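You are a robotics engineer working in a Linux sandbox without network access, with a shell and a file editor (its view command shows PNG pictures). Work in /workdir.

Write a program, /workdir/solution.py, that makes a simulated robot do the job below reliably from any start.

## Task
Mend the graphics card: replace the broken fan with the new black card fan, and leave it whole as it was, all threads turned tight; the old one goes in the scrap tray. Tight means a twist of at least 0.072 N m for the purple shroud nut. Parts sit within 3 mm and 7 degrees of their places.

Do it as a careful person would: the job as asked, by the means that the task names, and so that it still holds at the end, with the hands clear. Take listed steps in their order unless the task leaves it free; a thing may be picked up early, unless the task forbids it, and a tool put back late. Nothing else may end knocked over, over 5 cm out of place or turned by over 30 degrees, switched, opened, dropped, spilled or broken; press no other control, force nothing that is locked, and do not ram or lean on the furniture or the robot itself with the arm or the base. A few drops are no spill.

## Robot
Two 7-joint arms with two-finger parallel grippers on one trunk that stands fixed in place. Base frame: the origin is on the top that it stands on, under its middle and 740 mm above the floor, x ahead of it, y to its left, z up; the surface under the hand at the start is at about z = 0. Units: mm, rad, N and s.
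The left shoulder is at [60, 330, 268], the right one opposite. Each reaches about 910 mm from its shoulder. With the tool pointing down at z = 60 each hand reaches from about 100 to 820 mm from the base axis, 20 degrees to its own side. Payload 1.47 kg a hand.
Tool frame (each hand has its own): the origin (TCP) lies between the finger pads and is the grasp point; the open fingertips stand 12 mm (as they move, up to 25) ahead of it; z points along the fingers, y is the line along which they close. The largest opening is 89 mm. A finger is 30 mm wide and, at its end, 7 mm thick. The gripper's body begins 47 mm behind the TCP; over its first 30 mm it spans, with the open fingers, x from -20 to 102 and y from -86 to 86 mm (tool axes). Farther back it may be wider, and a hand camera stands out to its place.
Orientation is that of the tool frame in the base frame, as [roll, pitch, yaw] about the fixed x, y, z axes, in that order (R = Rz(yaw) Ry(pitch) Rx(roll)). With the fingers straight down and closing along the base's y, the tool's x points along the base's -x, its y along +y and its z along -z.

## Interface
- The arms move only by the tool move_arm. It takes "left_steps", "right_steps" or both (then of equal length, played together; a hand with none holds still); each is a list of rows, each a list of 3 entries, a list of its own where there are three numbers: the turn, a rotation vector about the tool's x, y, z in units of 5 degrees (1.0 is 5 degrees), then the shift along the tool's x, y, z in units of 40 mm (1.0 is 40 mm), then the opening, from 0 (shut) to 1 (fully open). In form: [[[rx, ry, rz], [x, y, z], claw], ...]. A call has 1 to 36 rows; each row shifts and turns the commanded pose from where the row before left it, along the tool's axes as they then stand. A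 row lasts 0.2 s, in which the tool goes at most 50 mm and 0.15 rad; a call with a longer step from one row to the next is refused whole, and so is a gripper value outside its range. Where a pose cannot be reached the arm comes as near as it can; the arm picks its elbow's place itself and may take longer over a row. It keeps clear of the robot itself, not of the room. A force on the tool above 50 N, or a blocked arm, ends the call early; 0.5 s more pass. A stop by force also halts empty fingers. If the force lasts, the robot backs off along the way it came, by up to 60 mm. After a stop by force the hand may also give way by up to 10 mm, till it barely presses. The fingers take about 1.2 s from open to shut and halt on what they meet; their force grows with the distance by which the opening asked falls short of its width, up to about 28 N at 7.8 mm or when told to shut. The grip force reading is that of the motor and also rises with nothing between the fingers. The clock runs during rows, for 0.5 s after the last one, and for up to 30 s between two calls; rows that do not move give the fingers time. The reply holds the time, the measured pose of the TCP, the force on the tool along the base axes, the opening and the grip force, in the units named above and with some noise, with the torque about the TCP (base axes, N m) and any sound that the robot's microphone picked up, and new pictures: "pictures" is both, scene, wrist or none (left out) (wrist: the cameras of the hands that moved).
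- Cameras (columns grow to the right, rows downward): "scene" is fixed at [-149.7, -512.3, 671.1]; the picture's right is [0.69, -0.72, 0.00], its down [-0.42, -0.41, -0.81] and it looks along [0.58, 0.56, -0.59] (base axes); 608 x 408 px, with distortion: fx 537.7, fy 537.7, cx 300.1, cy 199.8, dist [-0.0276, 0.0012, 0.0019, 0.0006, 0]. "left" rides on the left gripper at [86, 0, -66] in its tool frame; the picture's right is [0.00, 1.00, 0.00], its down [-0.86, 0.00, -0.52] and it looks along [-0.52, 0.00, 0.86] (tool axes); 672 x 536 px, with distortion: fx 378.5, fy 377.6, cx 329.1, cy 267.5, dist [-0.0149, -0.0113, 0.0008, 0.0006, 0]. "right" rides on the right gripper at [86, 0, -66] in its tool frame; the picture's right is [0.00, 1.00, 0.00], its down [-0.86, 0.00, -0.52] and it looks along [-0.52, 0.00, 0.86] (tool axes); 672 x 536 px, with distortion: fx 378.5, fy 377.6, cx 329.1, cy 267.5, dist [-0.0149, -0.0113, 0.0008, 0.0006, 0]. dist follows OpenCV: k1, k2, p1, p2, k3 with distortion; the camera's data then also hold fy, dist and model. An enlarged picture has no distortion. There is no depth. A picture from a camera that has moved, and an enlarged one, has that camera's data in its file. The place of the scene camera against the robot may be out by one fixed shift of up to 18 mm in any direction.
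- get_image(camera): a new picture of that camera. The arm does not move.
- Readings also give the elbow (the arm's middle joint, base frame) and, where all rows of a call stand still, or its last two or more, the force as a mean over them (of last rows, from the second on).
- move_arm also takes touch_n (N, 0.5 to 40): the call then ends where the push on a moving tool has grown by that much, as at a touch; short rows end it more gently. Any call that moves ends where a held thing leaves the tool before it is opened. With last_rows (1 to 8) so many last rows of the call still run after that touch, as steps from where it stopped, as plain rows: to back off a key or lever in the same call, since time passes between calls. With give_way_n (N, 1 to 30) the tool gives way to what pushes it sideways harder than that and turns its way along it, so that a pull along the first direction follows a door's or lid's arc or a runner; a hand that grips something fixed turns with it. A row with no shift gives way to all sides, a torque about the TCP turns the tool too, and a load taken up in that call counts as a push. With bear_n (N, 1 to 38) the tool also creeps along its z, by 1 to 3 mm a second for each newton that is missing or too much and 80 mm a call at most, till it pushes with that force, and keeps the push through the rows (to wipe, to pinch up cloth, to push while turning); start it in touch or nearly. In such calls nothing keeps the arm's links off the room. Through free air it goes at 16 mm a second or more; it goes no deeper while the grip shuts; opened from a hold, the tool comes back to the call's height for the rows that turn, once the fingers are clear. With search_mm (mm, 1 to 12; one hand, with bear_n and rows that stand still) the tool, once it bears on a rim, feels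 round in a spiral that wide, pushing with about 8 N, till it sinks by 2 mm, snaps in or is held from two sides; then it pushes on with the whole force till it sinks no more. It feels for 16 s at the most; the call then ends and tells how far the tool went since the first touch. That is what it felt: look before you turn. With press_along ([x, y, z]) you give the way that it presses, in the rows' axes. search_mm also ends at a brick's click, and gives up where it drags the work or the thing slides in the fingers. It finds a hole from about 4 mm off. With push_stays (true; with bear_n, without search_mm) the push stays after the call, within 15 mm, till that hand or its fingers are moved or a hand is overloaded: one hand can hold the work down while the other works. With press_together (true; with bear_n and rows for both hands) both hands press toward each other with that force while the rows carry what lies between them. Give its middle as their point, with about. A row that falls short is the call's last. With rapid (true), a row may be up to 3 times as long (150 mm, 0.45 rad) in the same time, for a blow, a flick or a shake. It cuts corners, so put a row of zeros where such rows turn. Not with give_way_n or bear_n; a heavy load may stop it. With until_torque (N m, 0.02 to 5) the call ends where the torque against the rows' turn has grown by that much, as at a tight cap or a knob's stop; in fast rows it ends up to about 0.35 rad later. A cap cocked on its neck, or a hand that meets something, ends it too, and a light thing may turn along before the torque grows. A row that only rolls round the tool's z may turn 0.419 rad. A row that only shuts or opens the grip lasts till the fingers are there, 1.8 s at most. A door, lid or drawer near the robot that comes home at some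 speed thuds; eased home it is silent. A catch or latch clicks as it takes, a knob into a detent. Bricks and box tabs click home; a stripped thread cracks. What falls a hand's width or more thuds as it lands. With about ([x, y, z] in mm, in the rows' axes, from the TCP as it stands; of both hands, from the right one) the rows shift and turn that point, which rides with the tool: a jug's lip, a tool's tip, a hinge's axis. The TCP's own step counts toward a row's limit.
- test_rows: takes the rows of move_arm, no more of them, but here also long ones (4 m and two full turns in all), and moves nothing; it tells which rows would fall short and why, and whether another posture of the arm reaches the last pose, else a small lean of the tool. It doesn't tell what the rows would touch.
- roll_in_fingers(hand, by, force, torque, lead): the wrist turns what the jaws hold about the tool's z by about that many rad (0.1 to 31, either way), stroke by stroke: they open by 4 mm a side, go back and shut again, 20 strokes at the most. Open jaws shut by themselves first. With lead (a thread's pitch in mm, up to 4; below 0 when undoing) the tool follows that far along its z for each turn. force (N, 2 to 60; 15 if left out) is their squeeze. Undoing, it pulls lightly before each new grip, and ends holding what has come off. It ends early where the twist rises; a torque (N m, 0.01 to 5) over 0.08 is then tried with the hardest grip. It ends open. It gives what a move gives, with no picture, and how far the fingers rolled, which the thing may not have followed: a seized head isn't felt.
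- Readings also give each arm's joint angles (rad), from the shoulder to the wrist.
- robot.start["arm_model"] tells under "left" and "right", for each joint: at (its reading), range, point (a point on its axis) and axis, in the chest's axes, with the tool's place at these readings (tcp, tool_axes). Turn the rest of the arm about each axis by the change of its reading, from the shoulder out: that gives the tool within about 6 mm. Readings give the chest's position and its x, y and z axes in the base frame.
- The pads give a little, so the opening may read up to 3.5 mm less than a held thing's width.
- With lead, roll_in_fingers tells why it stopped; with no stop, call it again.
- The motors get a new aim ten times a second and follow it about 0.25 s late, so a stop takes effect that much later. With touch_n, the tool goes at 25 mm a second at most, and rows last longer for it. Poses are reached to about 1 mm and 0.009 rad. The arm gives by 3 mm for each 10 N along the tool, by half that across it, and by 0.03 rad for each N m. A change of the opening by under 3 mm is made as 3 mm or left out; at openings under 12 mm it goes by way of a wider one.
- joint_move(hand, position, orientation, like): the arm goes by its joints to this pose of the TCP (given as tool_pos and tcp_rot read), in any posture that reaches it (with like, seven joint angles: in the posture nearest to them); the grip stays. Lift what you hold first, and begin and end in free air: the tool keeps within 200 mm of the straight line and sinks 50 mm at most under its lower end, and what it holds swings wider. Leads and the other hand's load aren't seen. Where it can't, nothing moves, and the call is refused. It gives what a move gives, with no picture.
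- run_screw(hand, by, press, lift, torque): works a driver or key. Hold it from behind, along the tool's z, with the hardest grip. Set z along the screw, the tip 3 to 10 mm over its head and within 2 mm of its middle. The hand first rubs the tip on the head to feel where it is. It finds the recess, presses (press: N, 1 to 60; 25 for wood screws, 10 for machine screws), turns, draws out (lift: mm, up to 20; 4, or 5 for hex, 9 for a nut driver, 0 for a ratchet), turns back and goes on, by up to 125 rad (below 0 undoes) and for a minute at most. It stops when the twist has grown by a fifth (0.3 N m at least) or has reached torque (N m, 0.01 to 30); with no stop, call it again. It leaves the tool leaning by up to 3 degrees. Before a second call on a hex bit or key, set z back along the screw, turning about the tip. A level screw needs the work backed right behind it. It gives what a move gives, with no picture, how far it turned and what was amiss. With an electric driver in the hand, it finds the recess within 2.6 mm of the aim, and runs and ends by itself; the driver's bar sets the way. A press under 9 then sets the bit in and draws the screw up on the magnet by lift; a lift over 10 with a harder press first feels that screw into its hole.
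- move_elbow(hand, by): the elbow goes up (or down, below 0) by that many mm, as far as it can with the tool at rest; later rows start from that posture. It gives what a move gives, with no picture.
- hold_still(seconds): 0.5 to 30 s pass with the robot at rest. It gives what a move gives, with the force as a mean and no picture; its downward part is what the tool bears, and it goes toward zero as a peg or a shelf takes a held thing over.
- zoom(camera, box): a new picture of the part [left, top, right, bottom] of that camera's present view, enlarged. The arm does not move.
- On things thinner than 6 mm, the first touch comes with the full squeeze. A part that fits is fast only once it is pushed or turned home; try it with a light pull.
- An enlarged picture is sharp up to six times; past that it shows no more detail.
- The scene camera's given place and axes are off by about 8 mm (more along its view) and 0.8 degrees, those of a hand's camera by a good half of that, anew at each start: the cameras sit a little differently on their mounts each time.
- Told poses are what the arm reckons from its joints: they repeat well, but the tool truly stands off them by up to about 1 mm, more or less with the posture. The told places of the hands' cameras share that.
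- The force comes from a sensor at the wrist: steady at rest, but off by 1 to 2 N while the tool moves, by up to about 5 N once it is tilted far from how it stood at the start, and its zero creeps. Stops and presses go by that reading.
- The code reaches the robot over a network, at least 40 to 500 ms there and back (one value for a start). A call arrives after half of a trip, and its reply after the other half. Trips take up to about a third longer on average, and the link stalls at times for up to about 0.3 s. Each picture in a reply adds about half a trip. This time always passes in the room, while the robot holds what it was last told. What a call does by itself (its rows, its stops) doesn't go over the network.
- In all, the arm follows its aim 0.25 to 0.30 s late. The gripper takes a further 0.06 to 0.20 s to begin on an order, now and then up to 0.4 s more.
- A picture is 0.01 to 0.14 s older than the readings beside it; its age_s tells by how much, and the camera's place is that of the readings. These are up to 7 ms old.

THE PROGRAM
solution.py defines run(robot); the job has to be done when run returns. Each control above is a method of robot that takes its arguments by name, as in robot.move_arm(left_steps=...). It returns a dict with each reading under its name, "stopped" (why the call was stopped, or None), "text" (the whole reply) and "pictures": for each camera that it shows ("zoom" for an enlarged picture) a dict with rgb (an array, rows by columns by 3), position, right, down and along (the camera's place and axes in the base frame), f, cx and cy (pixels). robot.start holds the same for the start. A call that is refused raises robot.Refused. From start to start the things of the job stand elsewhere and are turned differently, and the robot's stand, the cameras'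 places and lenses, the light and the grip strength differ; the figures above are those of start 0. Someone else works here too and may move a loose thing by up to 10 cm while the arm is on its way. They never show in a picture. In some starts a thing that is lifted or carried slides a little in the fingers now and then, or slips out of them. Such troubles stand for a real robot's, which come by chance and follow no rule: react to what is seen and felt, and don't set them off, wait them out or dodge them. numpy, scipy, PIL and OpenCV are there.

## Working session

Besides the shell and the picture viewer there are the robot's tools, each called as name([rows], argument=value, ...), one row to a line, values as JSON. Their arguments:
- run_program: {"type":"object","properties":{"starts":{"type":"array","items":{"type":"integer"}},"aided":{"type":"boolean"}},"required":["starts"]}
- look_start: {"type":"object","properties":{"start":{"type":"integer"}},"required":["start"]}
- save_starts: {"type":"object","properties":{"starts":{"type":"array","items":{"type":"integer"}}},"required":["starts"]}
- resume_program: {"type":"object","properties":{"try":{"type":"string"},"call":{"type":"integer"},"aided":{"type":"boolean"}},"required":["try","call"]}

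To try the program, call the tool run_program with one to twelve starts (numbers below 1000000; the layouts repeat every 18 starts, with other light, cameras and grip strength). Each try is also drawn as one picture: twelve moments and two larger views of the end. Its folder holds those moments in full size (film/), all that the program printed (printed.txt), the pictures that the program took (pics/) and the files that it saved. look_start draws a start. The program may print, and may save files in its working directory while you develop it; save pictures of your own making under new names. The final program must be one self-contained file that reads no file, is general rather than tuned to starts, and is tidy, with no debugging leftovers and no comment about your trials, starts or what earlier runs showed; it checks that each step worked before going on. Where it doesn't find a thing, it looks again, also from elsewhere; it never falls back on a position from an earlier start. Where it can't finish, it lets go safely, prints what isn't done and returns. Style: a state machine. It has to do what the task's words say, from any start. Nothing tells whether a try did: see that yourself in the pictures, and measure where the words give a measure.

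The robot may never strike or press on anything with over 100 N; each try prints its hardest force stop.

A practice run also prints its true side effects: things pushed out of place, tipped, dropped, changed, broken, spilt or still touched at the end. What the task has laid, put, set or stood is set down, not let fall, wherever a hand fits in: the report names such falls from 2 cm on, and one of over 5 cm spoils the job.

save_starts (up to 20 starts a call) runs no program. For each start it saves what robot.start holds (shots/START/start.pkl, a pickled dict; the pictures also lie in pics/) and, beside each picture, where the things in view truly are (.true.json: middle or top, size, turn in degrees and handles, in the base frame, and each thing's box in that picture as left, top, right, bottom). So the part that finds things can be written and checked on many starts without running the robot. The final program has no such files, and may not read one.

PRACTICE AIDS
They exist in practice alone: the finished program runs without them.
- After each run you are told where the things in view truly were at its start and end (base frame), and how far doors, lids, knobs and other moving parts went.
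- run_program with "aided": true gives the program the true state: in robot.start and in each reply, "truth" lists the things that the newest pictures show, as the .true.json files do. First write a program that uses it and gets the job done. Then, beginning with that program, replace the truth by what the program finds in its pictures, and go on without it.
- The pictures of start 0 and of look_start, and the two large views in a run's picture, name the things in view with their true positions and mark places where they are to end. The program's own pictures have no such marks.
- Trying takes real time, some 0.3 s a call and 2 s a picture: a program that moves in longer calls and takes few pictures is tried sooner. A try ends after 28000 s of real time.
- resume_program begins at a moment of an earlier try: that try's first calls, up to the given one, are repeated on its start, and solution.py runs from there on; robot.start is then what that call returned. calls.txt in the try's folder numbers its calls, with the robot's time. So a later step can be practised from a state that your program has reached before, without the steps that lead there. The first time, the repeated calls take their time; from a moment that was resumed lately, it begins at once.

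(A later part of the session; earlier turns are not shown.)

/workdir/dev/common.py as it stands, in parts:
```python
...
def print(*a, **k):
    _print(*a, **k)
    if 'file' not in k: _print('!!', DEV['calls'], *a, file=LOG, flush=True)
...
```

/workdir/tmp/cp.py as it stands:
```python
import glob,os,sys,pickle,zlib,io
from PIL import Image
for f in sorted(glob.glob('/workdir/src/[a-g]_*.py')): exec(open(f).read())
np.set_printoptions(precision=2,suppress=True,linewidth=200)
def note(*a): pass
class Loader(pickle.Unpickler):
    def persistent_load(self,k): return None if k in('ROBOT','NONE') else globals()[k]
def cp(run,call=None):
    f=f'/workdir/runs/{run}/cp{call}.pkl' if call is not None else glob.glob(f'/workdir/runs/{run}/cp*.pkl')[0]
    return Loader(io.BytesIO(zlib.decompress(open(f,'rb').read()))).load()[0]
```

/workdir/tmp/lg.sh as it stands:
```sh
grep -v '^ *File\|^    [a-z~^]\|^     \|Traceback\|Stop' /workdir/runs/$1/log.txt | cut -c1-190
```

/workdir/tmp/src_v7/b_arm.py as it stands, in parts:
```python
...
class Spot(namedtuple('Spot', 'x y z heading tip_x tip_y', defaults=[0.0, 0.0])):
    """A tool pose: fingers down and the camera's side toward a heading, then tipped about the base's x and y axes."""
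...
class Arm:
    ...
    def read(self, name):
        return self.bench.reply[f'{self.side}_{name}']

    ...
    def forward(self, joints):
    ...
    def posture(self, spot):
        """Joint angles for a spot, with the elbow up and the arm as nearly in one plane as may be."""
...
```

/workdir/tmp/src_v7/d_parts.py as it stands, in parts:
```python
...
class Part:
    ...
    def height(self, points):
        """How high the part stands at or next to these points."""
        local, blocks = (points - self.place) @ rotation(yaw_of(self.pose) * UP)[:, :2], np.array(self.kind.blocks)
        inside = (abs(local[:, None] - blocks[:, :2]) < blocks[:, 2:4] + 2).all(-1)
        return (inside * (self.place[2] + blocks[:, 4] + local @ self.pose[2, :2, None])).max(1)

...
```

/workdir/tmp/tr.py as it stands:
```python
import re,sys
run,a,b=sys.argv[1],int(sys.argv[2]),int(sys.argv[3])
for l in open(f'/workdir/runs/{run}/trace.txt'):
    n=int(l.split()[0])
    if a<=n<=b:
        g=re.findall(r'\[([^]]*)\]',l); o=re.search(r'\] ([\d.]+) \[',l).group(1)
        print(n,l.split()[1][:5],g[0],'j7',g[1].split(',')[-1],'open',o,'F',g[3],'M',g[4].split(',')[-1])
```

run_program(starts=[271,273,275,276,279,282,285,286])

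```text
start 271: the program ran to its end; ended at 2801 s after 1341 calls; force stops 0; side effects: none; picture: runs/047_start271/film.png
truly, at the start (base frame, mm): black card fan middle [230.0, -14.0, 36.0], turned -90.0 degrees; black card fan middle [178.0, -225.0, 6.0], turned 173.0 degrees; white fan shroud middle [230.0, -50.0, 45.0], turned -90.0 degrees; purple shroud nut middle [209.0, 26.0, 52.0], turned -90.0 degrees; purple shroud nut middle [251.0, 26.0, 52.0], turned -90.0 degrees; purple shroud nut middle [209.0, -126.0, 52.0], turned -90.0 degrees; purple shroud nut middle [251.0, -126.0, 52.0], turned -90.0 degrees; broken fan middle [230.0, -86.0, 36.0], turned -90.0 degrees; scrap tray top [215.0, 180.0, 4.0], turned -90.0 degrees; graphics card leaflet middle [482.0, 67.0, 133.0], turned -86.0 degrees; scrap tray middle [215.0, 180.0, 12.0], turned -90.0 degrees; twin fan card middle [230.0, -50.0, 34.0], turned -90.0 degrees; blue controller card middle [290.0, 413.0, 36.0], turned -90.0 degrees; yellow backup module middle [180.0, 395.0, 20.0], turned -90.0 degrees
truly, at the end (base frame, mm): black card fan middle [230.0, -14.0, 36.0], turned -90.0 degrees; black card fan middle [230.0, -86.0, 36.0], turned -90.0 degrees; white fan shroud middle [230.0, -49.0, 45.0], turned -90.0 degrees; purple shroud nut middle [209.0, 27.0, 52.0], turned -136.0 degrees; purple shroud nut middle [251.0, 26.0, 52.0], turned -122.0 degrees; purple shroud nut middle [209.0, -125.0, 52.0], turned -48.0 degrees; purple shroud nut middle [251.0, -126.0, 52.0], turned 114.0 degrees; broken fan middle [215.0, 181.0, 10.0], turned -90.0 degrees; scrap tray top [215.0, 180.0, 4.0], turned -90.0 degrees; twin fan card middle [230.0, -50.0, 34.0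], turned -90.0 degrees; scrap tray middle [215.0, 180.0, 12.0], turned -90.0 degrees; graphics card leaflet middle [482.0, 67.0, 133.0], turned -86.0 degrees; yellow backup module middle [180.0, 395.0, 20.0], turned -90.0 degrees; blue controller card middle [290.0, 413.0, 36.0], turned -90.0 degrees
check_nut_parked: something is in the way of the nut
The card is mended.

start 273: the program ran to its end; ended at 2508 s after 1283 calls; force stops 0; side effects: none; picture: runs/047_start273/film.png
truly, at the start (base frame, mm): black card fan middle [180.0, -14.0, 36.0], turned -90.0 degrees; black card fan middle [293.0, 58.0, 6.0], turned -49.0 degrees; white fan shroud middle [180.0, -50.0, 45.0], turned -90.0 degrees; purple shroud nut middle [159.0, 26.0, 52.0], turned -90.0 degrees; purple shroud nut middle [201.0, 26.0, 52.0], turned -90.0 degrees; purple shroud nut middle [159.0, -126.0, 52.0], turned -90.0 degrees; purple shroud nut middle [201.0, -126.0, 52.0], turned -90.0 degrees; broken fan middle [180.0, -86.0, 36.0], turned -90.0 degrees; scrap tray top [165.0, 180.0, 4.0], turned -90.0 degrees; graphics card leaflet middle [450.0, 9.0, 133.0], turned -88.0 degrees; scrap tray middle [165.0, 180.0, 12.0], turned -90.0 degrees; twin fan card middle [180.0, -50.0, 34.0], turned -90.0 degrees; blue controller card middle [240.0, 413.0, 36.0], turned -90.0 degrees
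truly, at the end (base frame, mm): black card fan middle [180.0, -14.0, 36.0], turned -90.0 degrees; black card fan middle [180.0, -86.0, 36.0], turned 180.0 degrees; white fan shroud middle [181.0, -50.0, 45.0], turned -90.0 degrees; purple shroud nut middle [159.0, 26.0, 52.0], turned -39.0 degrees; purple shroud nut middle [201.0, 26.0, 52.0], turned -7.0 degrees; purple shroud nut middle [159.0, -126.0, 52.0], turned 171.0 degrees; purple shroud nut middle [201.0, -126.0, 52.0], turned -36.0 degrees; broken fan middle [166.0, 180.0, 10.0], turned -90.0 degrees; scrap tray top [165.0, 180.0, 4.0], turned -90.0 degrees; twin fan card middle [180.0, -50.0, 34.0], turned -90.0 degrees; scrap tray middle [165.0, 180.0, 12.0], turned -90.0 degrees; graphics card leaflet middle [452.0, 9.0, 133.0], turned -87.0 degrees; yellow backup module middle [130.0, 395.0, 20.0], turned -90.0 degrees; blue controller card middle [240.0, 413.0, 36.0], turned -90.0 degrees
start_nut: the fingers missed the nut
start_nut: the fingers missed the nut
The card is mended.

start 275: the program ran to its end; ended at 2662 s after 1285 calls; force stops 0; side effects: none; picture: runs/047_start275/film.png
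truly, at the start (base frame, mm): black card fan middle [230.0, -64.0, 36.0], turned -90.0 degrees; black card fan middle [178.0, -392.0, 6.0], turned -167.0 degrees; white fan shroud middle [230.0, -100.0, 45.0], turned -90.0 degrees; purple shroud nut middle [209.0, -24.0, 52.0], turned -90.0 degrees; purple shroud nut middle [251.0, -24.0, 52.0], turned -90.0 degrees; purple shroud nut middle [209.0, -176.0, 52.0], turned -90.0 degrees; purple shroud nut middle [251.0, -176.0, 52.0], turned -90.0 degrees; broken fan middle [230.0, -136.0, 36.0], turned -90.0 degrees; scrap tray top [215.0, 130.0, 4.0], turned -90.0 degrees; graphics card leaflet middle [493.0, -184.0, 133.0], turned -91.0 degrees; twin fan card middle [230.0, -100.0, 34.0], turned -90.0 degrees; scrap tray middle [215.0, 130.0, 12.0], turned -90.0 degrees; blue controller card middle [290.0, 363.0, 36.0], turned -90.0 degrees
truly, at the end (base frame, mm): black card fan middle [231.0, -64.0, 36.0], turned -90.0 degrees; black card fan middle [230.0, -136.0, 36.0], turned 0.0 degrees; white fan shroud middle [229.0, -99.0, 45.0], turned -90.0 degrees; purple shroud nut middle [209.0, -24.0, 52.0], turned -47.0 degrees; purple shroud nut middle [251.0, -24.0, 52.0], turned -147.0 degrees; purple shroud nut middle [209.0, -176.0, 52.0], turned -114.0 degrees; purple shroud nut middle [251.0, -176.0, 52.0], turned -41.0 degrees; broken fan middle [216.0, 132.0, 10.0], turned 90.0 degrees; scrap tray top [215.0, 130.0, 4.0], turned -90.0 degrees; twin fan card middle [230.0, -100.0, 34.0], turned -90.0 degrees; scrap tray middle [215.0, 130.0, 12.0], turned -90.0 degrees; graphics card leaflet middle [493.0, -184.0, 133.0], turned -91.0 degrees; yellow backup module middle [180.0, 345.0, 20.0], turned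 -90.0 degrees; blue controller card middle [290.0, 363.0, 36.0], turned -90.0 degrees
scrap_fan: something is in the way of the broken fan
recover: something is in the way of the broken fan
recover: something is in the way of the broken fan
recover: something is in the way of the broken fan
start_nut: the fingers missed the nut
start_nut: the fingers met something by the nut
The card is mended.

start 276: the program ran to its end; ended at 2712 s after 1157 calls; force stops 0; side effects: none; picture: runs/047_start276/film.png
truly, at the start (base frame, mm): black card fan middle [180.0, -14.0, 36.0], turned -90.0 degrees; black card fan middle [162.0, -242.0, 6.0], turned 41.0 degrees; white fan shroud middle [180.0, -50.0, 45.0], turned -90.0 degrees; purple shroud nut middle [159.0, 26.0, 52.0], turned -90.0 degrees; purple shroud nut middle [201.0, 26.0, 52.0], turned -90.0 degrees; purple shroud nut middle [159.0, -126.0, 52.0], turned -90.0 degrees; purple shroud nut middle [201.0, -126.0, 52.0], turned -90.0 degrees; broken fan middle [180.0, -86.0, 36.0], turned -90.0 degrees; scrap tray top [165.0, 180.0, 4.0], turned -90.0 degrees; graphics card leaflet middle [402.0, -166.0, 133.0], turned -102.0 degrees; scrap tray middle [165.0, 180.0, 12.0], turned -90.0 degrees; twin fan card middle [180.0, -50.0, 34.0], turned -90.0 degrees; blue controller card middle [240.0, 413.0, 36.0], turned -90.0 degrees
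truly, at the end (base frame, mm): black card fan middle [180.0, -14.0, 36.0], turned -90.0 degrees; black card fan middle [180.0, -86.0, 36.0], turned -90.0 degrees; white fan shroud middle [180.0, -50.0, 45.0], turned -90.0 degrees; purple shroud nut middle [159.0, 26.0, 52.0], turned -30.0 degrees; purple shroud nut middle [201.0, 26.0, 52.0], turned -38.0 degrees; purple shroud nut middle [159.0, -126.0, 52.0], turned 148.0 degrees; purple shroud nut middle [201.0, -126.0, 52.0], turned -123.0 degrees; broken fan middle [165.0, 179.0, 10.0], turned -90.0 degrees; scrap tray top [165.0, 180.0, 4.0], turned -90.0 degrees; twin fan card middle [180.0, -50.0, 34.0], turned -90.0 degrees; scrap tray middle [165.0, 180.0, 12.0], turned -90.0 degrees; graphics card leaflet middle [431.0, -164.0, 133.0], turned -110.0 degrees; yellow backup module middle [130.0, 395.0, 20.0], turned -90.0 degrees; blue controller card middle [240.0, 413.0, 36.0], turned -90.0 degrees
start_nut: stopped in row 30 (right hand): the arm was blocked; the commanded pose is now the measured one
start_nut: stopped in row 30 (right hand): the arm was blocked (forearm on something outside); the commanded pose is now the measured one
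start_nut: stopped in row 32 (right hand): the arm was blocked (forearm on something outside); the commanded pose is now the measured one
start_nut: something is in the way of the nut
The card is mended.

start 279: the program ran to its end; ended at 2002 s after 940 calls; force stops 0; side effects: none; picture: runs/047_start279/film.png
truly, at the start (base frame, mm): black card fan middle [280.0, -114.0, 36.0], turned -90.0 degrees; black card fan middle [273.0, -372.0, 6.0], turned 116.0 degrees; white fan shroud middle [280.0, -150.0, 45.0], turned -90.0 degrees; purple shroud nut middle [259.0, -74.0, 52.0], turned -90.0 degrees; purple shroud nut middle [301.0, -74.0, 52.0], turned -90.0 degrees; purple shroud nut middle [259.0, -226.0, 52.0], turned -90.0 degrees; purple shroud nut middle [301.0, -226.0, 52.0], turned -90.0 degrees; broken fan middle [280.0, -186.0, 36.0], turned -90.0 degrees; scrap tray top [265.0, 80.0, 4.0], turned -90.0 degrees; graphics card leaflet middle [507.0, -213.0, 133.0], turned -87.0 degrees; scrap tray middle [265.0, 80.0, 12.0], turned -90.0 degrees; twin fan card middle [280.0, -150.0, 34.0], turned -90.0 degrees
truly, at the end (base frame, mm): black card fan middle [279.0, -115.0, 36.0], turned -90.0 degrees; black card fan middle [279.0, -186.0, 36.0], turned -180.0 degrees; white fan shroud middle [280.0, -150.0, 45.0], turned -90.0 degrees; purple shroud nut middle [259.0, -74.0, 52.0], turned -34.0 degrees; purple shroud nut middle [301.0, -74.0, 52.0], turned -33.0 degrees; purple shroud nut middle [259.0, -226.0, 52.0], turned -26.0 degrees; purple shroud nut middle [301.0, -226.0, 52.0], turned -27.0 degrees; broken fan middle [260.0, 85.0, 10.0], turned -81.0 degrees; scrap tray top [265.0, 80.0, 4.0],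 turned -90.0 degrees; twin fan card middle [280.0, -150.0, 34.0], turned -90.0 degrees; scrap tray middle [265.0, 80.0, 12.0], turned -90.0 degrees; graphics card leaflet middle [507.0, -213.0, 133.0], turned -87.0 degrees; blue controller card middle [340.0, 313.0, 36.0], turned -90.0 degrees
The card is mended.

start 282: the program ran to its end; ended at 2521 s after 1257 calls; force stops 0; side effects: none; picture: runs/047_start282/film.png
truly, at the start (base frame, mm): black card fan middle [280.0, -64.0, 36.0], turned -90.0 degrees; black card fan middle [102.0, -165.0, 6.0], turned -58.0 degrees; white fan shroud middle [280.0, -100.0, 45.0], turned -90.0 degrees; purple shroud nut middle [259.0, -24.0, 52.0], turned -90.0 degrees; purple shroud nut middle [301.0, -24.0, 52.0], turned -90.0 degrees; purple shroud nut middle [259.0, -176.0, 52.0], turned -90.0 degrees; purple shroud nut middle [301.0, -176.0, 52.0], turned -90.0 degrees; broken fan middle [280.0, -136.0, 36.0], turned -90.0 degrees; graphics card leaflet middle [510.0, -64.0, 133.0], turned -79.0 degrees; scrap tray middle [265.0, 130.0, 12.0], turned -90.0 degrees; twin fan card middle [280.0, -100.0, 34.0], turned -90.0 degrees
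truly, at the end (base frame, mm): black card fan middle [281.0, -64.0, 36.0], turned -90.0 degrees; black card fan middle [280.0, -136.0, 36.0], turned 0.0 degrees; white fan shroud middle [280.0, -100.0, 45.0], turned -90.0 degrees; purple shroud nut middle [259.0, -24.0, 52.0], turned -179.0 degrees; purple shroud nut middle [301.0, -24.0, 52.0], turned 115.0 degrees; purple shroud nut middle [259.0, -176.0, 52.0], turned -40.0 degrees; purple shroud nut middle [301.0, -176.0, 52.0], turned -27.0 degrees; broken fan middle [265.0, 130.0, 10.0], turned -90.0 degrees; scrap tray top [265.0, 130.0, 4.0], turned -90.0 degrees; twin fan card middle [280.0, -100.0, 34.0], turned -90.0 degrees; scrap tray middle [265.0, 130.0, 12.0], turned -90.0 degrees; graphics card leaflet middle [510.0, -64.0, 133.0], turned -79.0 degrees; blue controller card middle [340.0, 363.0, 36.0], turned -90.0 degrees
check_nut_parked: something is in the way of the nut
seat_fan: the fingers missed the new fan
The card is mended.

start 285: the program ran to its end; ended at 2765 s after 1337 calls; force stops 0; side effects: none; picture: runs/047_start285/film.png
truly, at the start (base frame, mm): black card fan middle [230.0, -14.0, 36.0], turned -90.0 degrees; white fan shroud middle [230.0, -50.0, 45.0], turned -90.0 degrees; purple shroud nut middle [209.0, 26.0, 52.0], turned -90.0 degrees; purple shroud nut middle [251.0, 26.0, 52.0], turned -90.0 degrees; purple shroud nut middle [209.0, -126.0, 52.0], turned -90.0 degrees; purple shroud nut middle [251.0, -126.0, 52.0], turned -90.0 degrees; broken fan middle [230.0, -86.0, 36.0], turned -90.0 degrees; scrap tray top [215.0, 180.0, 4.0], turned -90.0 degrees; graphics card leaflet middle [444.0, -185.0, 133.0], turned -82.0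 degrees; scrap tray middle [215.0, 180.0, 12.0], turned -90.0 degrees; twin fan card middle [230.0, -50.0, 34.0], turned -90.0 degrees; blue controller card middle [290.0, 413.0, 36.0], turned -90.0 degrees
truly, at the end (base frame, mm): 
The card is mended.

start 286: the program ran to its end; ended at 1192 s after 641 calls; force stops 0; side effects: none; picture: runs/047_start286/film.png
truly, at the start (base frame, mm): black card fan middle [280.0, -64.0, 36.0], turned -90.0 degrees; black card fan middle [118.0, -153.0, 6.0], turned 72.0 degrees; white fan shroud middle [280.0, -100.0, 45.0], turned -90.0 degrees; purple shroud nut middle [259.0, -24.0, 52.0], turned -90.0 degrees; purple shroud nut middle [301.0, -24.0, 52.0], turned -90.0 degrees; purple shroud nut middle [259.0, -176.0, 52.0], turned -90.0 degrees; purple shroud nut middle [301.0, -176.0, 52.0], turned -90.0 degrees; broken fan middle [280.0, -136.0, 36.0], turned -90.0 degrees; scrap tray top [265.0, 130.0, 4.0], turned -90.0 degrees; graphics card leaflet middle [490.0, 16.0, 133.0], turned -93.0 degrees; twin fan card middle [280.0, -100.0, 34.0], turned -90.0 degrees; scrap tray middle [265.0, 130.0, 12.0], turned -90.0 degrees; blue controller card middle [340.0, 363.0, 36.0], turned -90.0 degrees
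truly, at the end (base frame, mm): black card fan middle [280.0, -63.0, 36.0], turned -90.0 degrees; black card fan middle [118.0, -153.0, 6.0], turned 72.0 degrees; white fan shroud middle [298.0, -152.0, 47.0], turned -65.0 degrees; purple shroud nut middle [190.0, 36.0, 7.0], turned 42.0 degrees; purple shroud nut middle [187.0, -8.0, 7.0], turned 71.0 degrees; purple shroud nut middle [176.0, -84.0, 7.0], turned 11.0 degrees; purple shroud nut middle [417.0, -342.0, 7.0], turned -50.0 degrees; broken fan middle [280.0, -135.0, 36.0], turned -90.0 degrees; scrap tray top [265.0, 130.0, 4.0], turned -90.0 degrees; twin fan card middle [280.0, -99.0, 34.0], turned -90.0 degrees; graphics card leaflet middle [490.0, 16.0, 133.0], turned -93.0 degrees; scrap tray middle [265.0, 130.0, 12.0], turned -90.0 degrees
check_nut_parked: the fingers missed the nut
lift_shroud: the fingers missed the shroud
lift_shroud: the fingers met something by the shroud
lift_shroud: the fingers met something by the shroud
lift_shroud: the fingers met something by the shroud
lift_shroud: the fingers met something by the shroud
lift_shroud: the fingers met something by the shroud
lift_shroud: the fingers met something by the shroud
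lift_shroud: the fingers met something by the shroud
lift_shroud: the fingers met something by the shroud
lift_shroud: the fingers met something by the shroud
lift_shroud: the fingers met something by the shroud
Not done: take the shroud off, put the broken fan in the scrap tray, seat the new fan, put the shroud back, turn the nuts tight, get the hand clear
```

```bash
cd /workdir; sh tmp/lg.sh 047_start286 | sed -n '/lift_shroud/,$p' | head -60
```

```text
== lift_shroud turn 0 call 466 t 915.5
   472 sight shroud 0 [280.91 -100.18 44.92] off [-0.31 0.09 -0.08] tilt 0.028 support 0.853
   472 sight shroud 1 [280.90 -100.18 44.92] off [-0.31 0.09 -0.08] tilt 0.028 support 0.853
   476 grip [0.64 -0.07 27.07] opening 11.900 spot [281.65 -100.10 71.91 0.00 -0.00 0.03]
   477 park shroud [310.00 -295.00 10.00] [310.00 -295.55 37.08 1.57 -0.00 0.00]
   479 DROP shroud [310.30 -186.10 103.40]
!! 481 lift_shroud: the shroud slipped out of the fingers
== lift_shroud turn 0 call 483 t 946.9
   496 lead shroud [284.64 -189.64 26.00]
   503 elbow 0.748 [20.0, -576.9, 429.8] [-0.18 -0.30 0.16]
   508 elbow 0.842 [19.0, -575.0, 431.1] [0.12 -0.30 0.06]
   510 sight shroud 0 [303.09 -156.19 45.38] off [18.45 33.45 19.38] tilt 0.253 support 0.897
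   516 elbow 0.906 [-19.9, -385.9, 549.1] [0.19 -0.64 -0.51]
   520 sight shroud 0 [302.83 -156.48 45.87] off [-0.25 -0.29 0.49] tilt 0.254 support 0.924
!! 524 lift_shroud: the fingers missed the shroud
== lift_shroud turn 0 call 526 t 1007.8
   532 sight shroud 0 [296.83 -151.57 47.12] off [-6.00 4.91 1.25] tilt 0.232 support 0.978
!! 535 lift_shroud: the fingers met something by the shroud
== lift_shroud turn 0 call 537 t 1025.1
   543 sight shroud 0 [297.14 -151.37 47.03] off [0.31 0.20 -0.09] tilt 0.233 support 0.926
!! 546 lift_shroud: the fingers met something by the shroud
== lift_shroud turn 0 call 548 t 1042.8
   554 elbow 0.262 [-73.1, -430.0, 514.9] [0.33 -0.30 -0.68]
   556 sight shroud 0 [296.84 -151.46 47.09] off [-0.30 -0.09 0.05] tilt 0.233 support 0.918
!! 559 lift_shroud: the fingers met something by the shroud
== lift_shroud turn 0 call 561 t 1063.0
   567 sight shroud 0 [297.44 -151.39 47.13] off [0.60 0.07 0.04] tilt 0.233 support 0.933
!! 570 lift_shroud: the fingers met something by the shroud
== lift_shroud turn 0 call 572 t 1081.0
   577 elbow 0.688 [-29.9, -396.1, 543.7] [0.24 -0.38 0.06]
   581 sight shroud 0 [297.57 -151.45 46.95] off [0.13 -0.06 -0.18] tilt 0.237 support 0.938
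!! 584 lift_shroud: the fingers met something by the shroud
== lift_shroud turn 0 call 586 t 1102.2
   592 sight shroud 0 [297.61 -151.52 47.26] off [0.05 -0.07 0.31] tilt 0.234 support 0.926
!! 595 lift_shroud: the fingers met something by the shroud
== lift_shroud turn 0 call 597 t 1119.4
   603 sight shroud 0 [297.58 -151.67 46.99] off [-0.03 -0.15 -0.27] tilt 0.238 support 0.930
!! 606 lift_shroud: the fingers met something by the shroud
== lift_shroud turn 0 call 608 t 1138.1
   614 sight shroud 0 [297.56 -151.79 47.22] off [-0.02 -0.12 0.23] tilt 0.236 support 0.934
!! 617 lift_shroud: the fingers met something by the shroud
== lift_shroud turn 0 call 619 t 1155.7
   625 sight shroud 0 [297.75 -151.64 47.08] off [0.19 0.15 -0.13] tilt 0.235 support 0.929
!! 628 lift_shroud: the fingers met something by the shroud
== lift_shroud turn 0 call 630 t 1173.5
   636 sight shroud 0 [297.72 -151.43 47.05] off [-0.03 0.22 -0.03] tilt 0.234 support 0.939
!! 639 lift_shroud: the fingers met something by the shroud
!! 641 Not done: take the shroud off, put the broken fan in the scrap tray, seat the new fan, put the shroud back, turn the nuts tight, get the hand clear
```

```bash
cd /workdir; sh tmp/lg.sh 047_start276 | grep -B12 -A14 "was blocked" | grep -v elbow | cut -c1-170 | head -90
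```

```text
   651 sight nut 0 [310.43 -26.67 10.47] off [-0.80 -0.14 -3.03] tilt 0.350 support 0.357
   651 sight nut 1 [311.35 -32.47 7.15] off [0.11 -5.95 -6.35] tilt 1.541 support 0.823
   657 sight nut 0 [309.80 -26.35 11.05] off [-1.87 -0.61 -2.65] tilt 0.447 support 0.348
   657 sight nut 1 [311.43 -32.39 7.06] off [-0.24 -6.66 -6.63] tilt 1.544 support 0.938
   663 grip [-8.68 -0.22 14.97] opening 12.700 spot [302.77 -25.22 28.13 3.09 0.00 -0.00]
   664 park nut [265.00 110.00 13.93] [272.87 106.33 28.89 -0.44 0.00 0.00]
   670 lowered [0.11 0.18 -0.08] [0.50 -0.40 0.40]
== start_nut turn 0 call 672 t 1386.8
   678 sight nut 0 [265.05 109.47 10.54] off [-0.06 -0.71 -3.31] tilt 0.063 support 0.349
   678 sight nut 1 [267.88 116.13 6.89] off [2.77 5.96 -6.96] tilt 1.608 support 1.000
   683 grip [-9.58 0.01 14.99] opening 14.800 spot [268.80 118.19 28.39 1.15 0.00 0.00]
   689 park nut [256.00 124.60 12.36] [265.03 124.00 27.68 3.08 0.07 1.10]
   691 STOP stopped in row 30 (right hand): the arm was blocked; the commanded pose is now the measured one [265.4, 125.4, 127.6]
!! 691 start_nut: stopped in row 30 (right hand): the arm was blocked; the commanded pose is now the measured one
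   692 park nut [265.00 110.00 13.99] [269.03 118.65 29.00 1.13 0.00 -0.00]
   697 lowered [1.23 -0.15 -0.12] [0.60 -0.50 0.40]
== start_nut turn 0 call 701 t 1444.2
   707 sight nut 0 [265.86 109.06 10.13] off [-0.37 -0.79 -3.74] tilt 0.084 support 0.349
   707 sight nut 1 [269.00 116.32 7.18] off [2.77 6.47 -6.69] tilt 1.610 support 1.000
   712 grip [-8.38 -0.32 15.62] opening 14.800 spot [269.94 118.37 28.69 1.14 -0.00 -0.00]
   718 park nut [256.00 124.60 12.37] [266.07 123.93 26.94 3.08 0.07 1.10]
   720 STOP stopped in row 30 (right hand): the arm was blocked (forearm on something outside); the commanded pose is now  [266.1, 123.7, 121.9]
!! 720 start_nut: stopped in row 30 (right hand): the arm was blocked (forearm on something outside); the commanded pose is now the measured one
   721 park nut [265.00 125.00 14.01] [268.46 132.67 29.61 1.15 -0.00 0.00]
   726 lowered [0.48 0.20 0.30] [0.40 -0.40 0.30]
== start_nut turn 0 call 730 t 1503.3
   736 sight nut 0 [264.97 124.81 11.78] off [-0.51 -0.39 -2.52] tilt 0.037 support 0.338
   736 sight nut 1 [267.94 131.24 7.12] off [2.46 6.04 -7.18] tilt 1.593 support 0.907
   741 grip [-9.47 -0.36 15.30] opening 14.800 spot [268.85 133.29 28.52 1.15 -0.00 -0.00]
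   747 park nut [256.00 124.60 12.32] [265.29 123.98 27.72 3.08 0.07 1.10]
   749 STOP stopped in row 32 (right hand): the arm was blocked (forearm on something outside); the commanded pose is now  [265.0, 124.2, 96.8]
!! 749 start_nut: stopped in row 32 (right hand): the arm was blocked (forearm on something outside); the commanded pose is now the measured one
   750 park nut [310.00 140.00 13.90] [314.46 148.39 29.18 1.08 -0.00 0.00]
   755 lowered [-0.49 1.11 0.00] [0.70 -0.50 0.20]
== start_nut turn 0 call 759 t 1562.7
   767 sight nut 0 [309.25 140.14 10.80] off [-0.25 -0.97 -3.10] tilt 0.073 support 0.388
   767 sight nut 1 [312.63 147.04 7.57] off [3.12 5.93 -6.32] tilt 1.615 support 1.000
   772 grip [-9.49 -0.54 15.24] opening 14.800 spot [313.66 149.05 29.13 1.10 0.00 -0.00]
   776 park nut [256.00 124.60 12.39] [265.32 123.98 27.72 3.08 0.07 1.10]
   782 lowered [-0.75 3.32 35.05] [1.20 -1.40 -0.70]
!! 782 start_nut: something is in the way of the nut
   783 park nut [325.00 155.00 14.04] [329.52 163.27 29.32 1.07 0.00 -0.00]
   788 lowered [1.01 0.12 0.57] [0.70 -0.30 0.00]
== start_nut turn 0 call 792 t 1629.5
```

View /workdir/runs/047_start285/film.png

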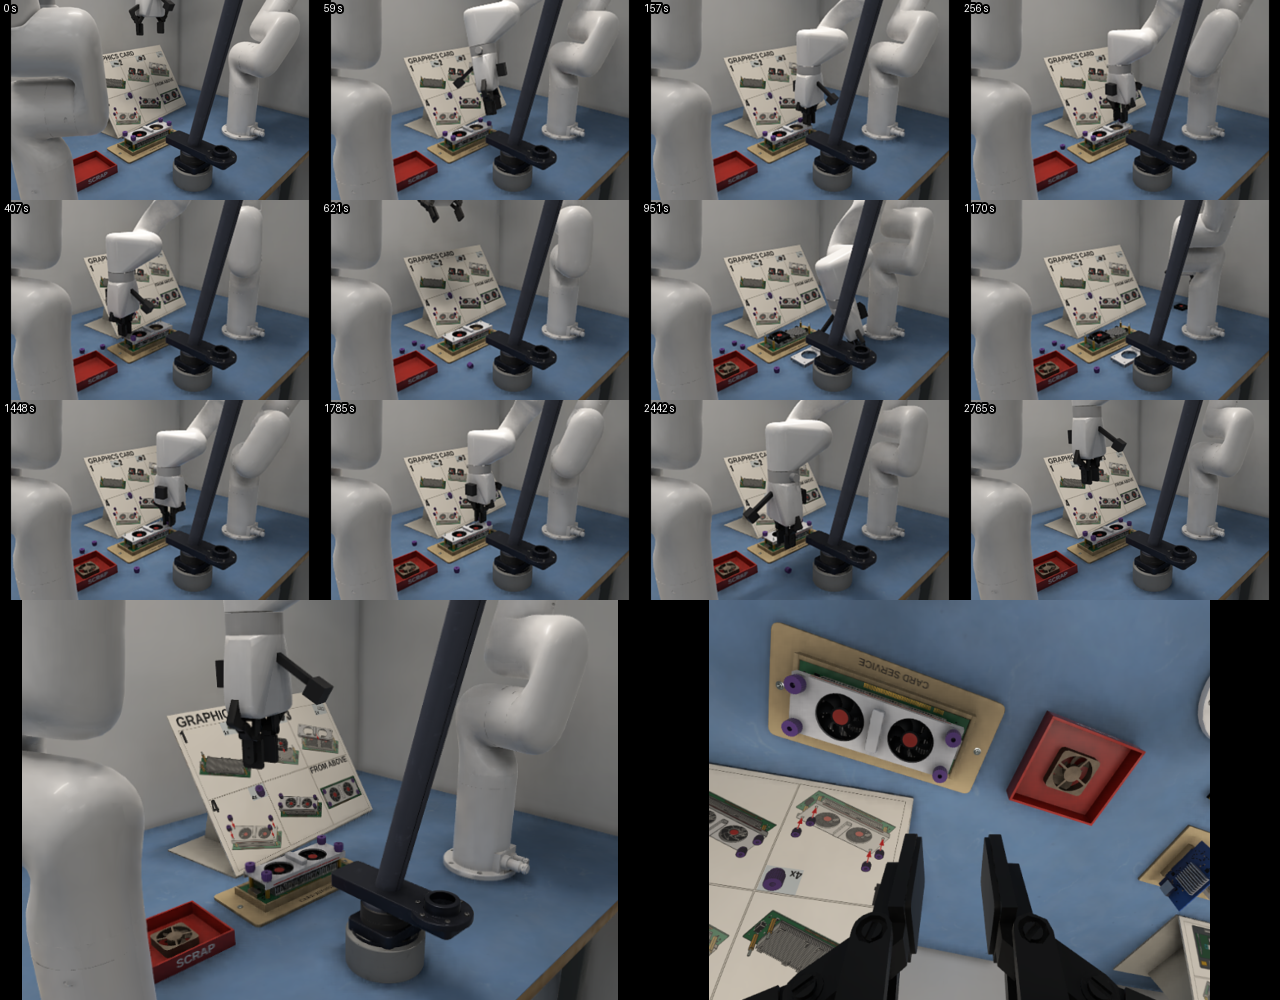

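```bash
cd /workdir; python tmp/tr.py 047_start286 519 548; python tmp/tr.py 047_start286 556 640 | awk 'NR%1==0' | grep -v joint | cut -c1-110 | sed -n 1,40p | grep -v ", 1[0-9][0-9]\.[0-9] j7"; cat tmp/v6.py; python tmp/v6.py 047_start286 532
```

```text
519 move_ 310.3, -173.2, 141.5 j7  -0.216 open 34.0 F -0.31, 0.06, 0.1 M  -0.01
522 move_ 310.3, -173.2, 141.5 j7  -0.216 open 34.0 F -0.32, 0.07, 0.04 M  -0.01
523 move_ 305.6, -161.4, 75.0 j7  -0.271 open 34.3 F -0.5, 0.0, 0.2 M  -0.01
524 move_ 307.3, -165.6, 75.5 j7  -0.265 open 22.8 F 4.05, -13.08, 2.1 M  0.14
525 move_ 309.7, -166.5, 79.1 j7  -0.271 open 31.4 F -2.46, 2.56, 9.89 M  0.01
526 move_ 306.1, -161.3, 104.8 j7  -0.218 open 30.7 F -0.44, 0.25, 0.21 M  -0.01
529 move_ 297.3, -179.5, 142.2 j7  -0.927 open 34.0 F -0.26, 0.23, 0.09 M  -0.01
531 move_ 297.8, -179.7, 142.1 j7  -0.246 open 34.0 F -0.41, 0.23, 0.03 M  -0.03
534 move_ 300.8, -167.5, 143.2 j7  -0.143 open 34.0 F -0.37, 0.16, 0.18 M  -0.01
535 move_ 299.5, -157.0, 82.2 j7  -0.182 open 34.0 F -0.2, 0.2, 1.5 M  0.0
536 move_ 299.4, -157.1, 82.1 j7  -0.182 open 41.9 F -0.1, 0.3, 0.46 M  0.0
537 move_ 299.3, -157.1, 104.4 j7  -0.154 open 41.9 F -0.64, 0.01, 0.31 M  -0.02
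540 move_ 317.2, -160.1, 139.9 j7  -0.892 open 34.0 F -0.43, 0.02, 0.18 M  0.0
542 move_ 317.4, -159.6, 139.6 j7  -0.119 open 34.0 F -0.29, 0.02, 0.19 M  -0.01
545 move_ 318.2, -159.4, 139.3 j7  -0.12 open 34.0 F -0.32, 0.18, 0.1 M  -0.01
546 move_ 304.8, -154.0, 80.2 j7  -0.14 open 33.7 F -0.4, 0.7, 1.4 M  0.0
547 move_ 304.7, -154.1, 80.1 j7  -0.14 open 41.6 F -0.36, 0.43, 0.33 M  0.0
548 move_ 304.5, -154.0, 105.0 j7  -0.127 open 41.6 F -0.31, 0.15, 0.09 M  0.01
559 move_ 296.1, -159.0, 82.6 j7  -0.026 open 33.7 F 0.0, 0.5, 1.7 M  0.0
560 move_ 295.6, -159.3, 82.2 j7  -0.026 open 41.6 F -0.2, 0.49, 0.64 M  -0.02
570 move_ 293.1, -160.6, 83.0 j7  0.445 open 33.7 F -0.7, 0.4, 1.3 M  -0.03
571 move_ 293.1, -160.7, 83.0 j7  0.443 open 41.6 F -0.31, 0.36, 0.44 M  -0.03
584 move_ 299.9, -156.6, 82.0 j7  -0.161 open 33.7 F -0.7, 0.2, 1.4 M  -0.01
585 move_ 299.8, -156.7, 81.9 j7  -0.162 open 41.6 F -0.47, 0.22, 0.38 M  -0.01
595 move_ 297.0, -158.3, 83.0 j7  -0.194 open 33.7 F -0.6, -0.2, 1.6 M  -0.02
596 move_ 296.9, -158.3, 82.9 j7  -0.194 open 41.6 F -0.21, 0.11, 0.56 M  0.0
606 move_ 293.8, -160.5, 83.2 j7  -0.183 open 33.7 F 0.1, -0.1, 1.5 M  -0.01
607 move_ 293.7, -160.6, 83.1 j7  -0.183 open 41.6 F -0.01, 0.18, 0.78 M  -0.02
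617 move_ 299.8, -156.9, 81.8 j7  -0.154 open 34.0 F -0.9, -0.2, 2.0 M  -0.02
618 move_ 299.6, -157.0, 81.8 j7  -0.154 open 41.9 F -0.25, 0.08, 0.45 M  -0.01
628 move_ 296.5, -159.0, 83.1 j7  -0.185 open 33.7 F -0.5, 0.2, 0.4 M  -0.02
629 move_ 296.5, -159.0, 83.1 j7  -0.187 open 41.6 F -0.41, 0.22, 0.23 M  -0.02
exec(open('/workdir/tmp/lib.py').read())
run=sys.argv[1]; F=fits_of(run); ims=[]
for call in map(int,sys.argv[2:]):
    rs=[r for r in F if r['call']==call]; r=rs[-1]; views=views_of(r); sh=shapes_of(r)
    for v in views:
        im=draw(v,[(s,r['found']) for s in sh])
        if 'FRAME' in r['shapes'][0]:
            tint=sh[0].tint; lv=-0.09 if tint is dusty else -0.45
            span=int(6*v.focal[0]/(v.eye[2]-12))|1
            m=cv2.blur(1.0*(tint(v.rgb)>lv),(span,span))>0.4
            cv2.drawContours(im,cv2.findContours(m.astype(np.uint8),cv2.RETR_LIST,cv2.CHAIN_APPROX_NONE)[0],-1,(255,255,0),1)
        ims.append(im)
sheet(ims,4,scale=0.5)
```

View /workdir/runs/047_start286/film.png

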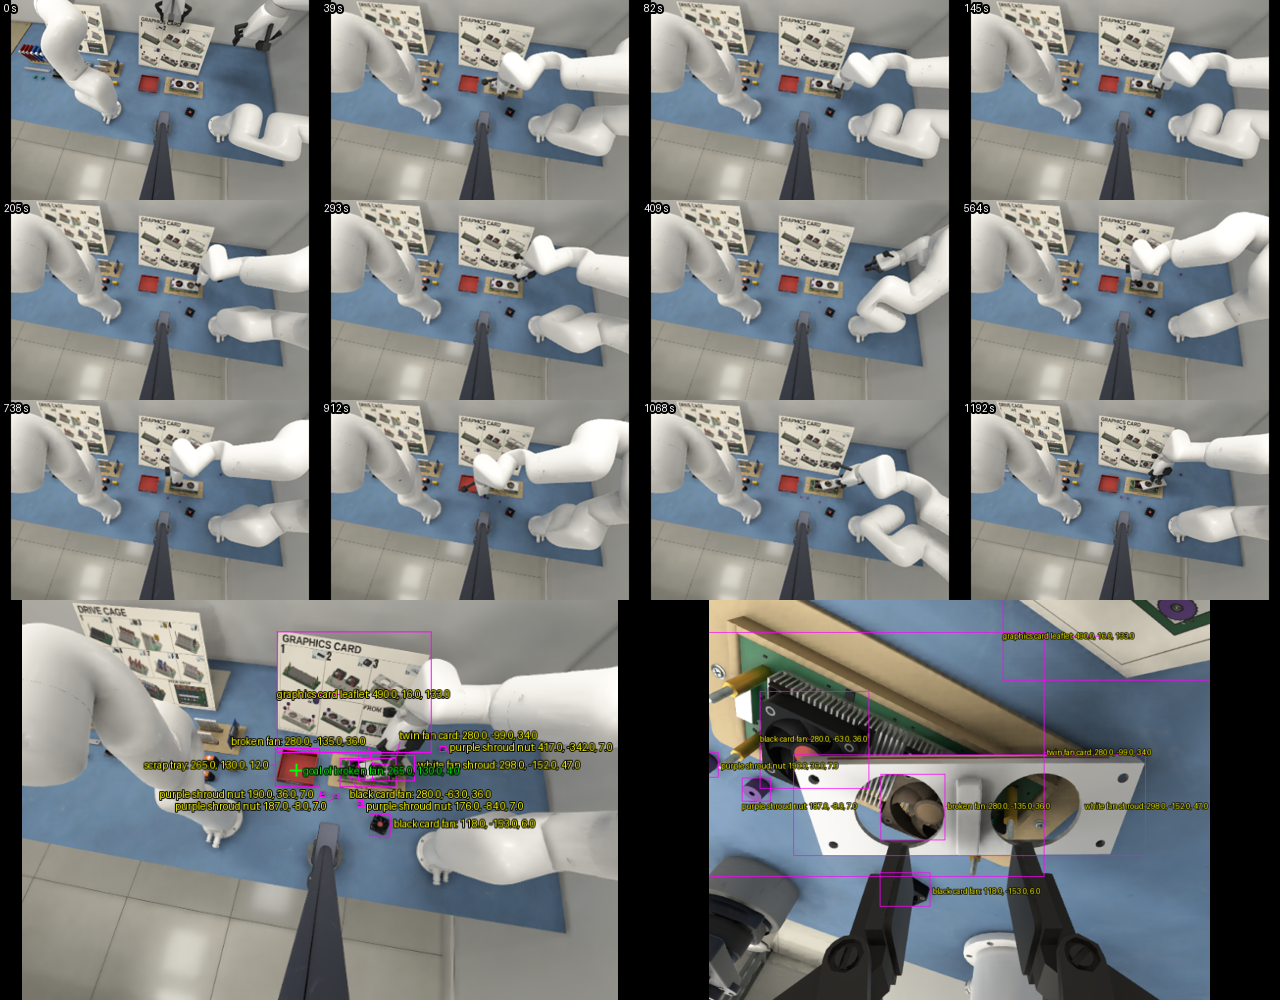

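```bash
cd /workdir; for s in 275 271 282; do echo "#### $s"; sh tmp/lg.sh 047_start$s | grep -v "elbow\|lead" | grep -B6 -A1 "in the way" | cut -c1-150 | head -32; done; echo "#### 273"; sh tmp/lg.sh 047_start273 | grep "park nut\|STOP\|!!\|SOUND" | cut -c1-130 | head -60
```

```text
#### 275
   450 sight broken fan 0 [221.31 143.02 16.00] off [0.00 0.00 0.00] tilt 0.000 support 0.000
   450 sight broken fan 1 [223.09 140.05 15.33] off [1.78 -2.96 -0.67] tilt 0.019 support 0.840
   456 sight broken fan 0 [223.09 140.05 15.33] off [0.00 0.00 0.00] tilt 0.019 support 0.000
   456 sight broken fan 1 [220.44 139.99 19.62] off [-2.65 -0.06 4.29] tilt 0.272 support 0.674
   460 grip [-0.06 0.38 14.62] opening 50.400 spot [216.88 138.40 33.59 0.54 0.11 -0.25]
   465 lowered [-0.56 0.91 10.78] [-0.20 -0.10 0.90]
!! 465 scrap_fan: something is in the way of the broken fan
   466 park broken fan [205.00 245.00 12.00] [205.00 245.03 26.62 1.57 0.00 -0.00]
   470 lowered [0.01 0.62 10.68] [-0.20 -0.10 0.50]
!! 470 recover: something is in the way of the broken fan
   471 park broken fan [445.00 140.00 12.00] [445.00 140.03 26.62 1.57 0.00 -0.00]
   475 lowered [0.18 0.50 10.58] [-0.60 -0.10 0.40]
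!! 475 recover: something is in the way of the broken fan
   476 park broken fan [445.00 230.00 12.00] [445.00 230.03 26.62 1.57 0.00 -0.00]
   480 lowered [-0.11 0.70 10.68] [-0.10 -0.10 0.20]
!! 480 recover: something is in the way of the broken fan
== scrap_fan turn 0 call 483 t 949.5
#### 271
== check_nut_parked turn 2 call 331 t 659.8
   339 sight nut 0 [309.37 139.77 10.55] off [-0.87 0.05 -2.69] tilt 0.049 support 0.450
   339 sight nut 1 [314.47 145.27 7.39] off [4.23 5.55 -5.85] tilt 1.629 support 0.928
   343 grip [-8.94 -0.37 14.87] opening 16.800 spot [313.99 148.31 29.04 1.11 0.00 -0.00]
   344 park nut [336.57 54.94 12.42] [331.33 62.49 27.14 -0.96 -0.90 -0.63]
   348 lowered [0.86 -0.74 8.73] [0.40 2.00 -0.50]
!! 348 check_nut_parked: something is in the way of the nut
   349 park nut [310.00 125.00 14.13] [312.06 133.71 28.99 1.34 -0.00 0.00]
#### 282
   252 sight nut 1 [192.74 -17.35 6.90] off [6.22 1.21 -6.60] tilt 1.609 support 1.000
   258 sight nut 0 [186.64 -17.54 12.99] off [0.15 2.36 -0.92] tilt 0.378 support 0.310
   258 sight nut 1 [192.77 -17.64 6.77] off [6.28 2.26 -7.14] tilt 1.575 support 0.838
   262 grip [-8.84 0.21 15.37] opening 16.700 spot [193.63 -14.68 28.05 0.66 -0.00 -0.00]
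   263 park nut [179.61 8.87 12.27] [187.00 15.08 27.14 3.84 -0.71 0.84]
   268 lowered [0.15 -0.10 8.44] [-1.50 0.70 1.80]
!! 268 check_nut_parked: something is in the way of the nut
   269 park nut [160.00 95.00 13.78] [159.65 103.86 29.14 1.61 -0.00 -0.00]
#### 273
   75 park nut [280.00 -130.00 13.50] [280.00 -130.00 28.00 0.74 0.00 -0.00]
!! 79 undo_nut: the nut slipped out of the fingers
   147 park nut [280.00 -70.00 13.50] [280.00 -70.00 28.00 0.87 0.00 -0.00]
   193 park nut [265.00 125.00 13.50] [265.00 125.00 28.00 1.15 0.00 -0.00]
   241 park nut [280.00 -25.00 13.50] [280.00 -25.00 28.00 0.95 -0.00 0.00]
!! 275 lift_shroud: the shroud slipped out of the fingers
!! 334 scrap_fan: the broken fan slipped out of the fingers
!! 416 seat_fan: the new fan slipped out of the fingers
!! 550 fit_shroud: the shroud slipped out of the fingers
!! 646 start_nut: the nut slipped out of the fingers
!! 681 start_nut: the fingers missed the nut
   697 park nut [280.00 -190.00 13.85] [286.69 -196.13 28.98 -0.74 -0.00 -0.00]
   722 park nut [327.37 -315.53 12.38] [331.17 -324.40 27.38 1.98 1.01 0.43]
   724 STOP stopped in row 7 (right hand): the held thing left the tool; the commanded pose is now the measured one [305.3, -222.8
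!! 724 start_nut: the nut slipped out of the fingers
   759 park nut [295.00 -190.00 14.05] [295.00 -189.95 29.40 1.58 -0.00 -0.00]
   779 park nut [295.00 -190.00 14.03] [294.91 -190.15 28.55 1.06 0.00 -0.00]
   799 park nut [295.00 -190.00 14.07] [294.96 -190.06 29.17 1.06 -0.00 0.00]
   819 park nut [295.00 -190.00 14.10] [294.96 -190.08 29.25 1.06 -0.00 0.00]
   839 park nut [295.00 -190.00 13.99] [294.90 -190.18 28.95 1.06 -0.00 0.00]
   840 STOP stopped in row 7 (right hand): the held thing left the tool; the commanded pose is now the measured one [294.2, -189.8
!! 840 start_nut: the nut slipped out of the fingers
   876 park nut [327.37 -315.53 12.38] [331.18 -324.42 27.38 1.98 1.01 0.43]
   914 STOP stopped in row 1 (right hand): it sank and bears again, or is held from two sides; the commanded pose is now t [158.3,
!! 998 start_nut: the fingers missed the nut
   1045 STOP stopped in row 1 (right hand): it sank and bears again, or is held from two sides; the commanded pose is now t [202.6
!! 1283 The card is mended.
```

```bash
cd /workdir; cat > tmp/t20.py <<'EOF'
exec(open('/workdir/tmp/cp.py').read())
r=cp('047_start276',672); a=r.arm; t=r.bench.table
for s in (Spot(265.03,124.0,27.68,3.08,0.07,1.10),Spot(265.03,124.0,127.68,3.08,0.07,1.10),Spot(265,124,27,1.1),Spot(159,-126,73,1.1)):
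    p=a.forward(a.posture(s))[1]; print(p[3:].round().tolist())
    f=np.linspace(p[4],p[5],8); print(f[:,2].round(), t.height(f).round())
EOF
python tmp/t20.py; grep "^69[01] " runs/047_start276/trace.txt | cut -c1-200
```

```text
[[283.0, -172.0, 386.0], [455.0, 64.0, 192.0], [455.0, 64.0, 192.0], [398.0, 116.0, 95.0]]
[192. 192. 192. 192. 192. 192. 192. 192.] [0. 0. 0. 0. 0. 0. 0. 0.]
[[256.0, -186.0, 439.0], [456.0, 60.0, 289.0], [456.0, 60.0, 289.0], [398.0, 116.0, 195.0]]
[289. 289. 289. 289. 289. 289. 289. 289.] [0. 0. 0. 0. 0. 0. 0. 0.]
[[129.0, -178.0, 515.0], [234.0, 55.0, 274.0], [234.0, 55.0, 274.0], [265.0, 124.0, 177.0]]
[274. 274. 274. 274. 274. 274. 274. 274.] [0. 0. 0. 0. 0. 0. 0. 0.]
[[6.0, -441.0, 539.0], [126.0, -194.0, 320.0], [126.0, -194.0, 320.0], [159.0, -126.0, 223.0]]
[320. 320. 320. 320. 320. 320. 320. 320.] [0. 0. 0. 0. 0. 0. 0. 0.]
690 move_arm 1414.4 [268.4, 118.6, 95.3] [1.023, 0.267, 0.117, 2.115, -0.047, 0.764, 0.021] [120.8, -218.0, 537.2] 14.8 [0.6, -0.3, -0.1] [0.07, 0.11, 0.0]
691 move_arm 1420.9 [265.4, 125.4, 127.6] [0.447, 0.827, 0.476, 1.484, 0.499, 1.621, -2.327] [273.0, -200.8, 432.0] 14.8 [1.4, -1.9, -0.3] [0.09, 0.09, -0.22]
```

```bash
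cd /workdir; ls src; sh tmp/lg.sh 047_start273 | grep -v "elbow" | sed -n '/ 759 park/,/ 876 park/p' | grep -v "sight nut 0" | cut -c1-140; ls runs/047_start273 | grep "cp7\|cp8" | tr '\n' ' '
```

```text
a_head.py
b_arm.py
c_see.py
d_parts.py
e_bench.py
f_hand.py
g_job.py
   759 park nut [295.00 -190.00 14.05] [295.00 -189.95 29.40 1.58 -0.00 -0.00]
   764 lowered [-0.08 -0.32 0.80] [0.50 -0.60 -0.50]
== start_nut turn 0 call 766 t 1320.0
   772 sight nut 1 [300.30 -187.09 6.54] off [5.37 3.24 -8.30] tilt 1.613 support 0.964
   778 grip [0.15 0.03 14.52] opening 17.900 spot [294.52 -190.57 28.08 1.07 -0.00 -0.00]
   779 park nut [295.00 -190.00 14.03] [294.91 -190.15 28.55 1.06 0.00 -0.00]
   784 lowered [0.19 0.55 -0.25] [0.50 -0.40 -0.40]
== start_nut turn 0 call 786 t 1354.1
   792 sight nut 1 [300.25 -185.66 6.92] off [5.05 3.79 -6.86] tilt 1.620 support 0.963
   798 grip [0.07 0.22 15.10] opening 17.900 spot [294.53 -189.24 28.50 1.08 -0.00 -0.00]
   799 park nut [295.00 -190.00 14.07] [294.96 -190.06 29.17 1.06 -0.00 0.00]
   804 lowered [0.04 0.26 -0.07] [0.40 -0.40 -0.10]
== start_nut turn 0 call 806 t 1387.0
   812 sight nut 1 [300.39 -186.05 6.94] off [5.34 3.69 -7.06] tilt 1.624 support 0.973
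   818 grip [0.14 0.12 15.15] opening 17.900 spot [294.64 -189.57 28.55 1.07 -0.00 -0.00]
   819 park nut [295.00 -190.00 14.10] [294.96 -190.08 29.25 1.06 -0.00 0.00]
   824 lowered [-0.26 -0.24 0.05] [0.60 -0.40 -0.70]
== start_nut turn 0 call 826 t 1420.5
   832 sight nut 1 [299.97 -186.70 7.05] off [5.22 3.54 -7.10] tilt 1.607 support 0.936
   838 grip [0.23 0.01 14.96] opening 17.900 spot [294.22 -190.24 28.54 1.08 -0.00 -0.00]
   839 park nut [295.00 -190.00 13.99] [294.90 -190.18 28.95 1.06 -0.00 0.00]
   840 STOP stopped in row 7 (right hand): the held thing left the tool; the commanded pose is now the measured one [294.2, -189.8, 95.9]
!! 840 start_nut: the nut slipped out of the fingers
== start_nut turn 0 call 842 t 1445.3
   855 lead nut [296.68 -187.59 13.50]
   864 sight nut 1 [296.51 -182.74 6.88] off [-0.17 4.85 -6.62] tilt 1.611 support 0.939
   870 sight nut 1 [296.27 -182.99 6.53] off [-0.54 6.48 -7.37] tilt 1.613 support 0.895
   875 grip [-8.98 -0.11 15.43] opening 16.800 spot [298.58 -180.95 28.07 1.35 -0.00 -0.00]
   876 park nut [327.37 -315.53 12.38] [331.18 -324.42 27.38 1.98 1.01 0.43]
cp708.pkl cp726.pkl cp766.pkl cp786.pkl cp806.pkl cp81.pkl cp826.pkl cp842.pkl cp85.pkl cp889.pkl 
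```

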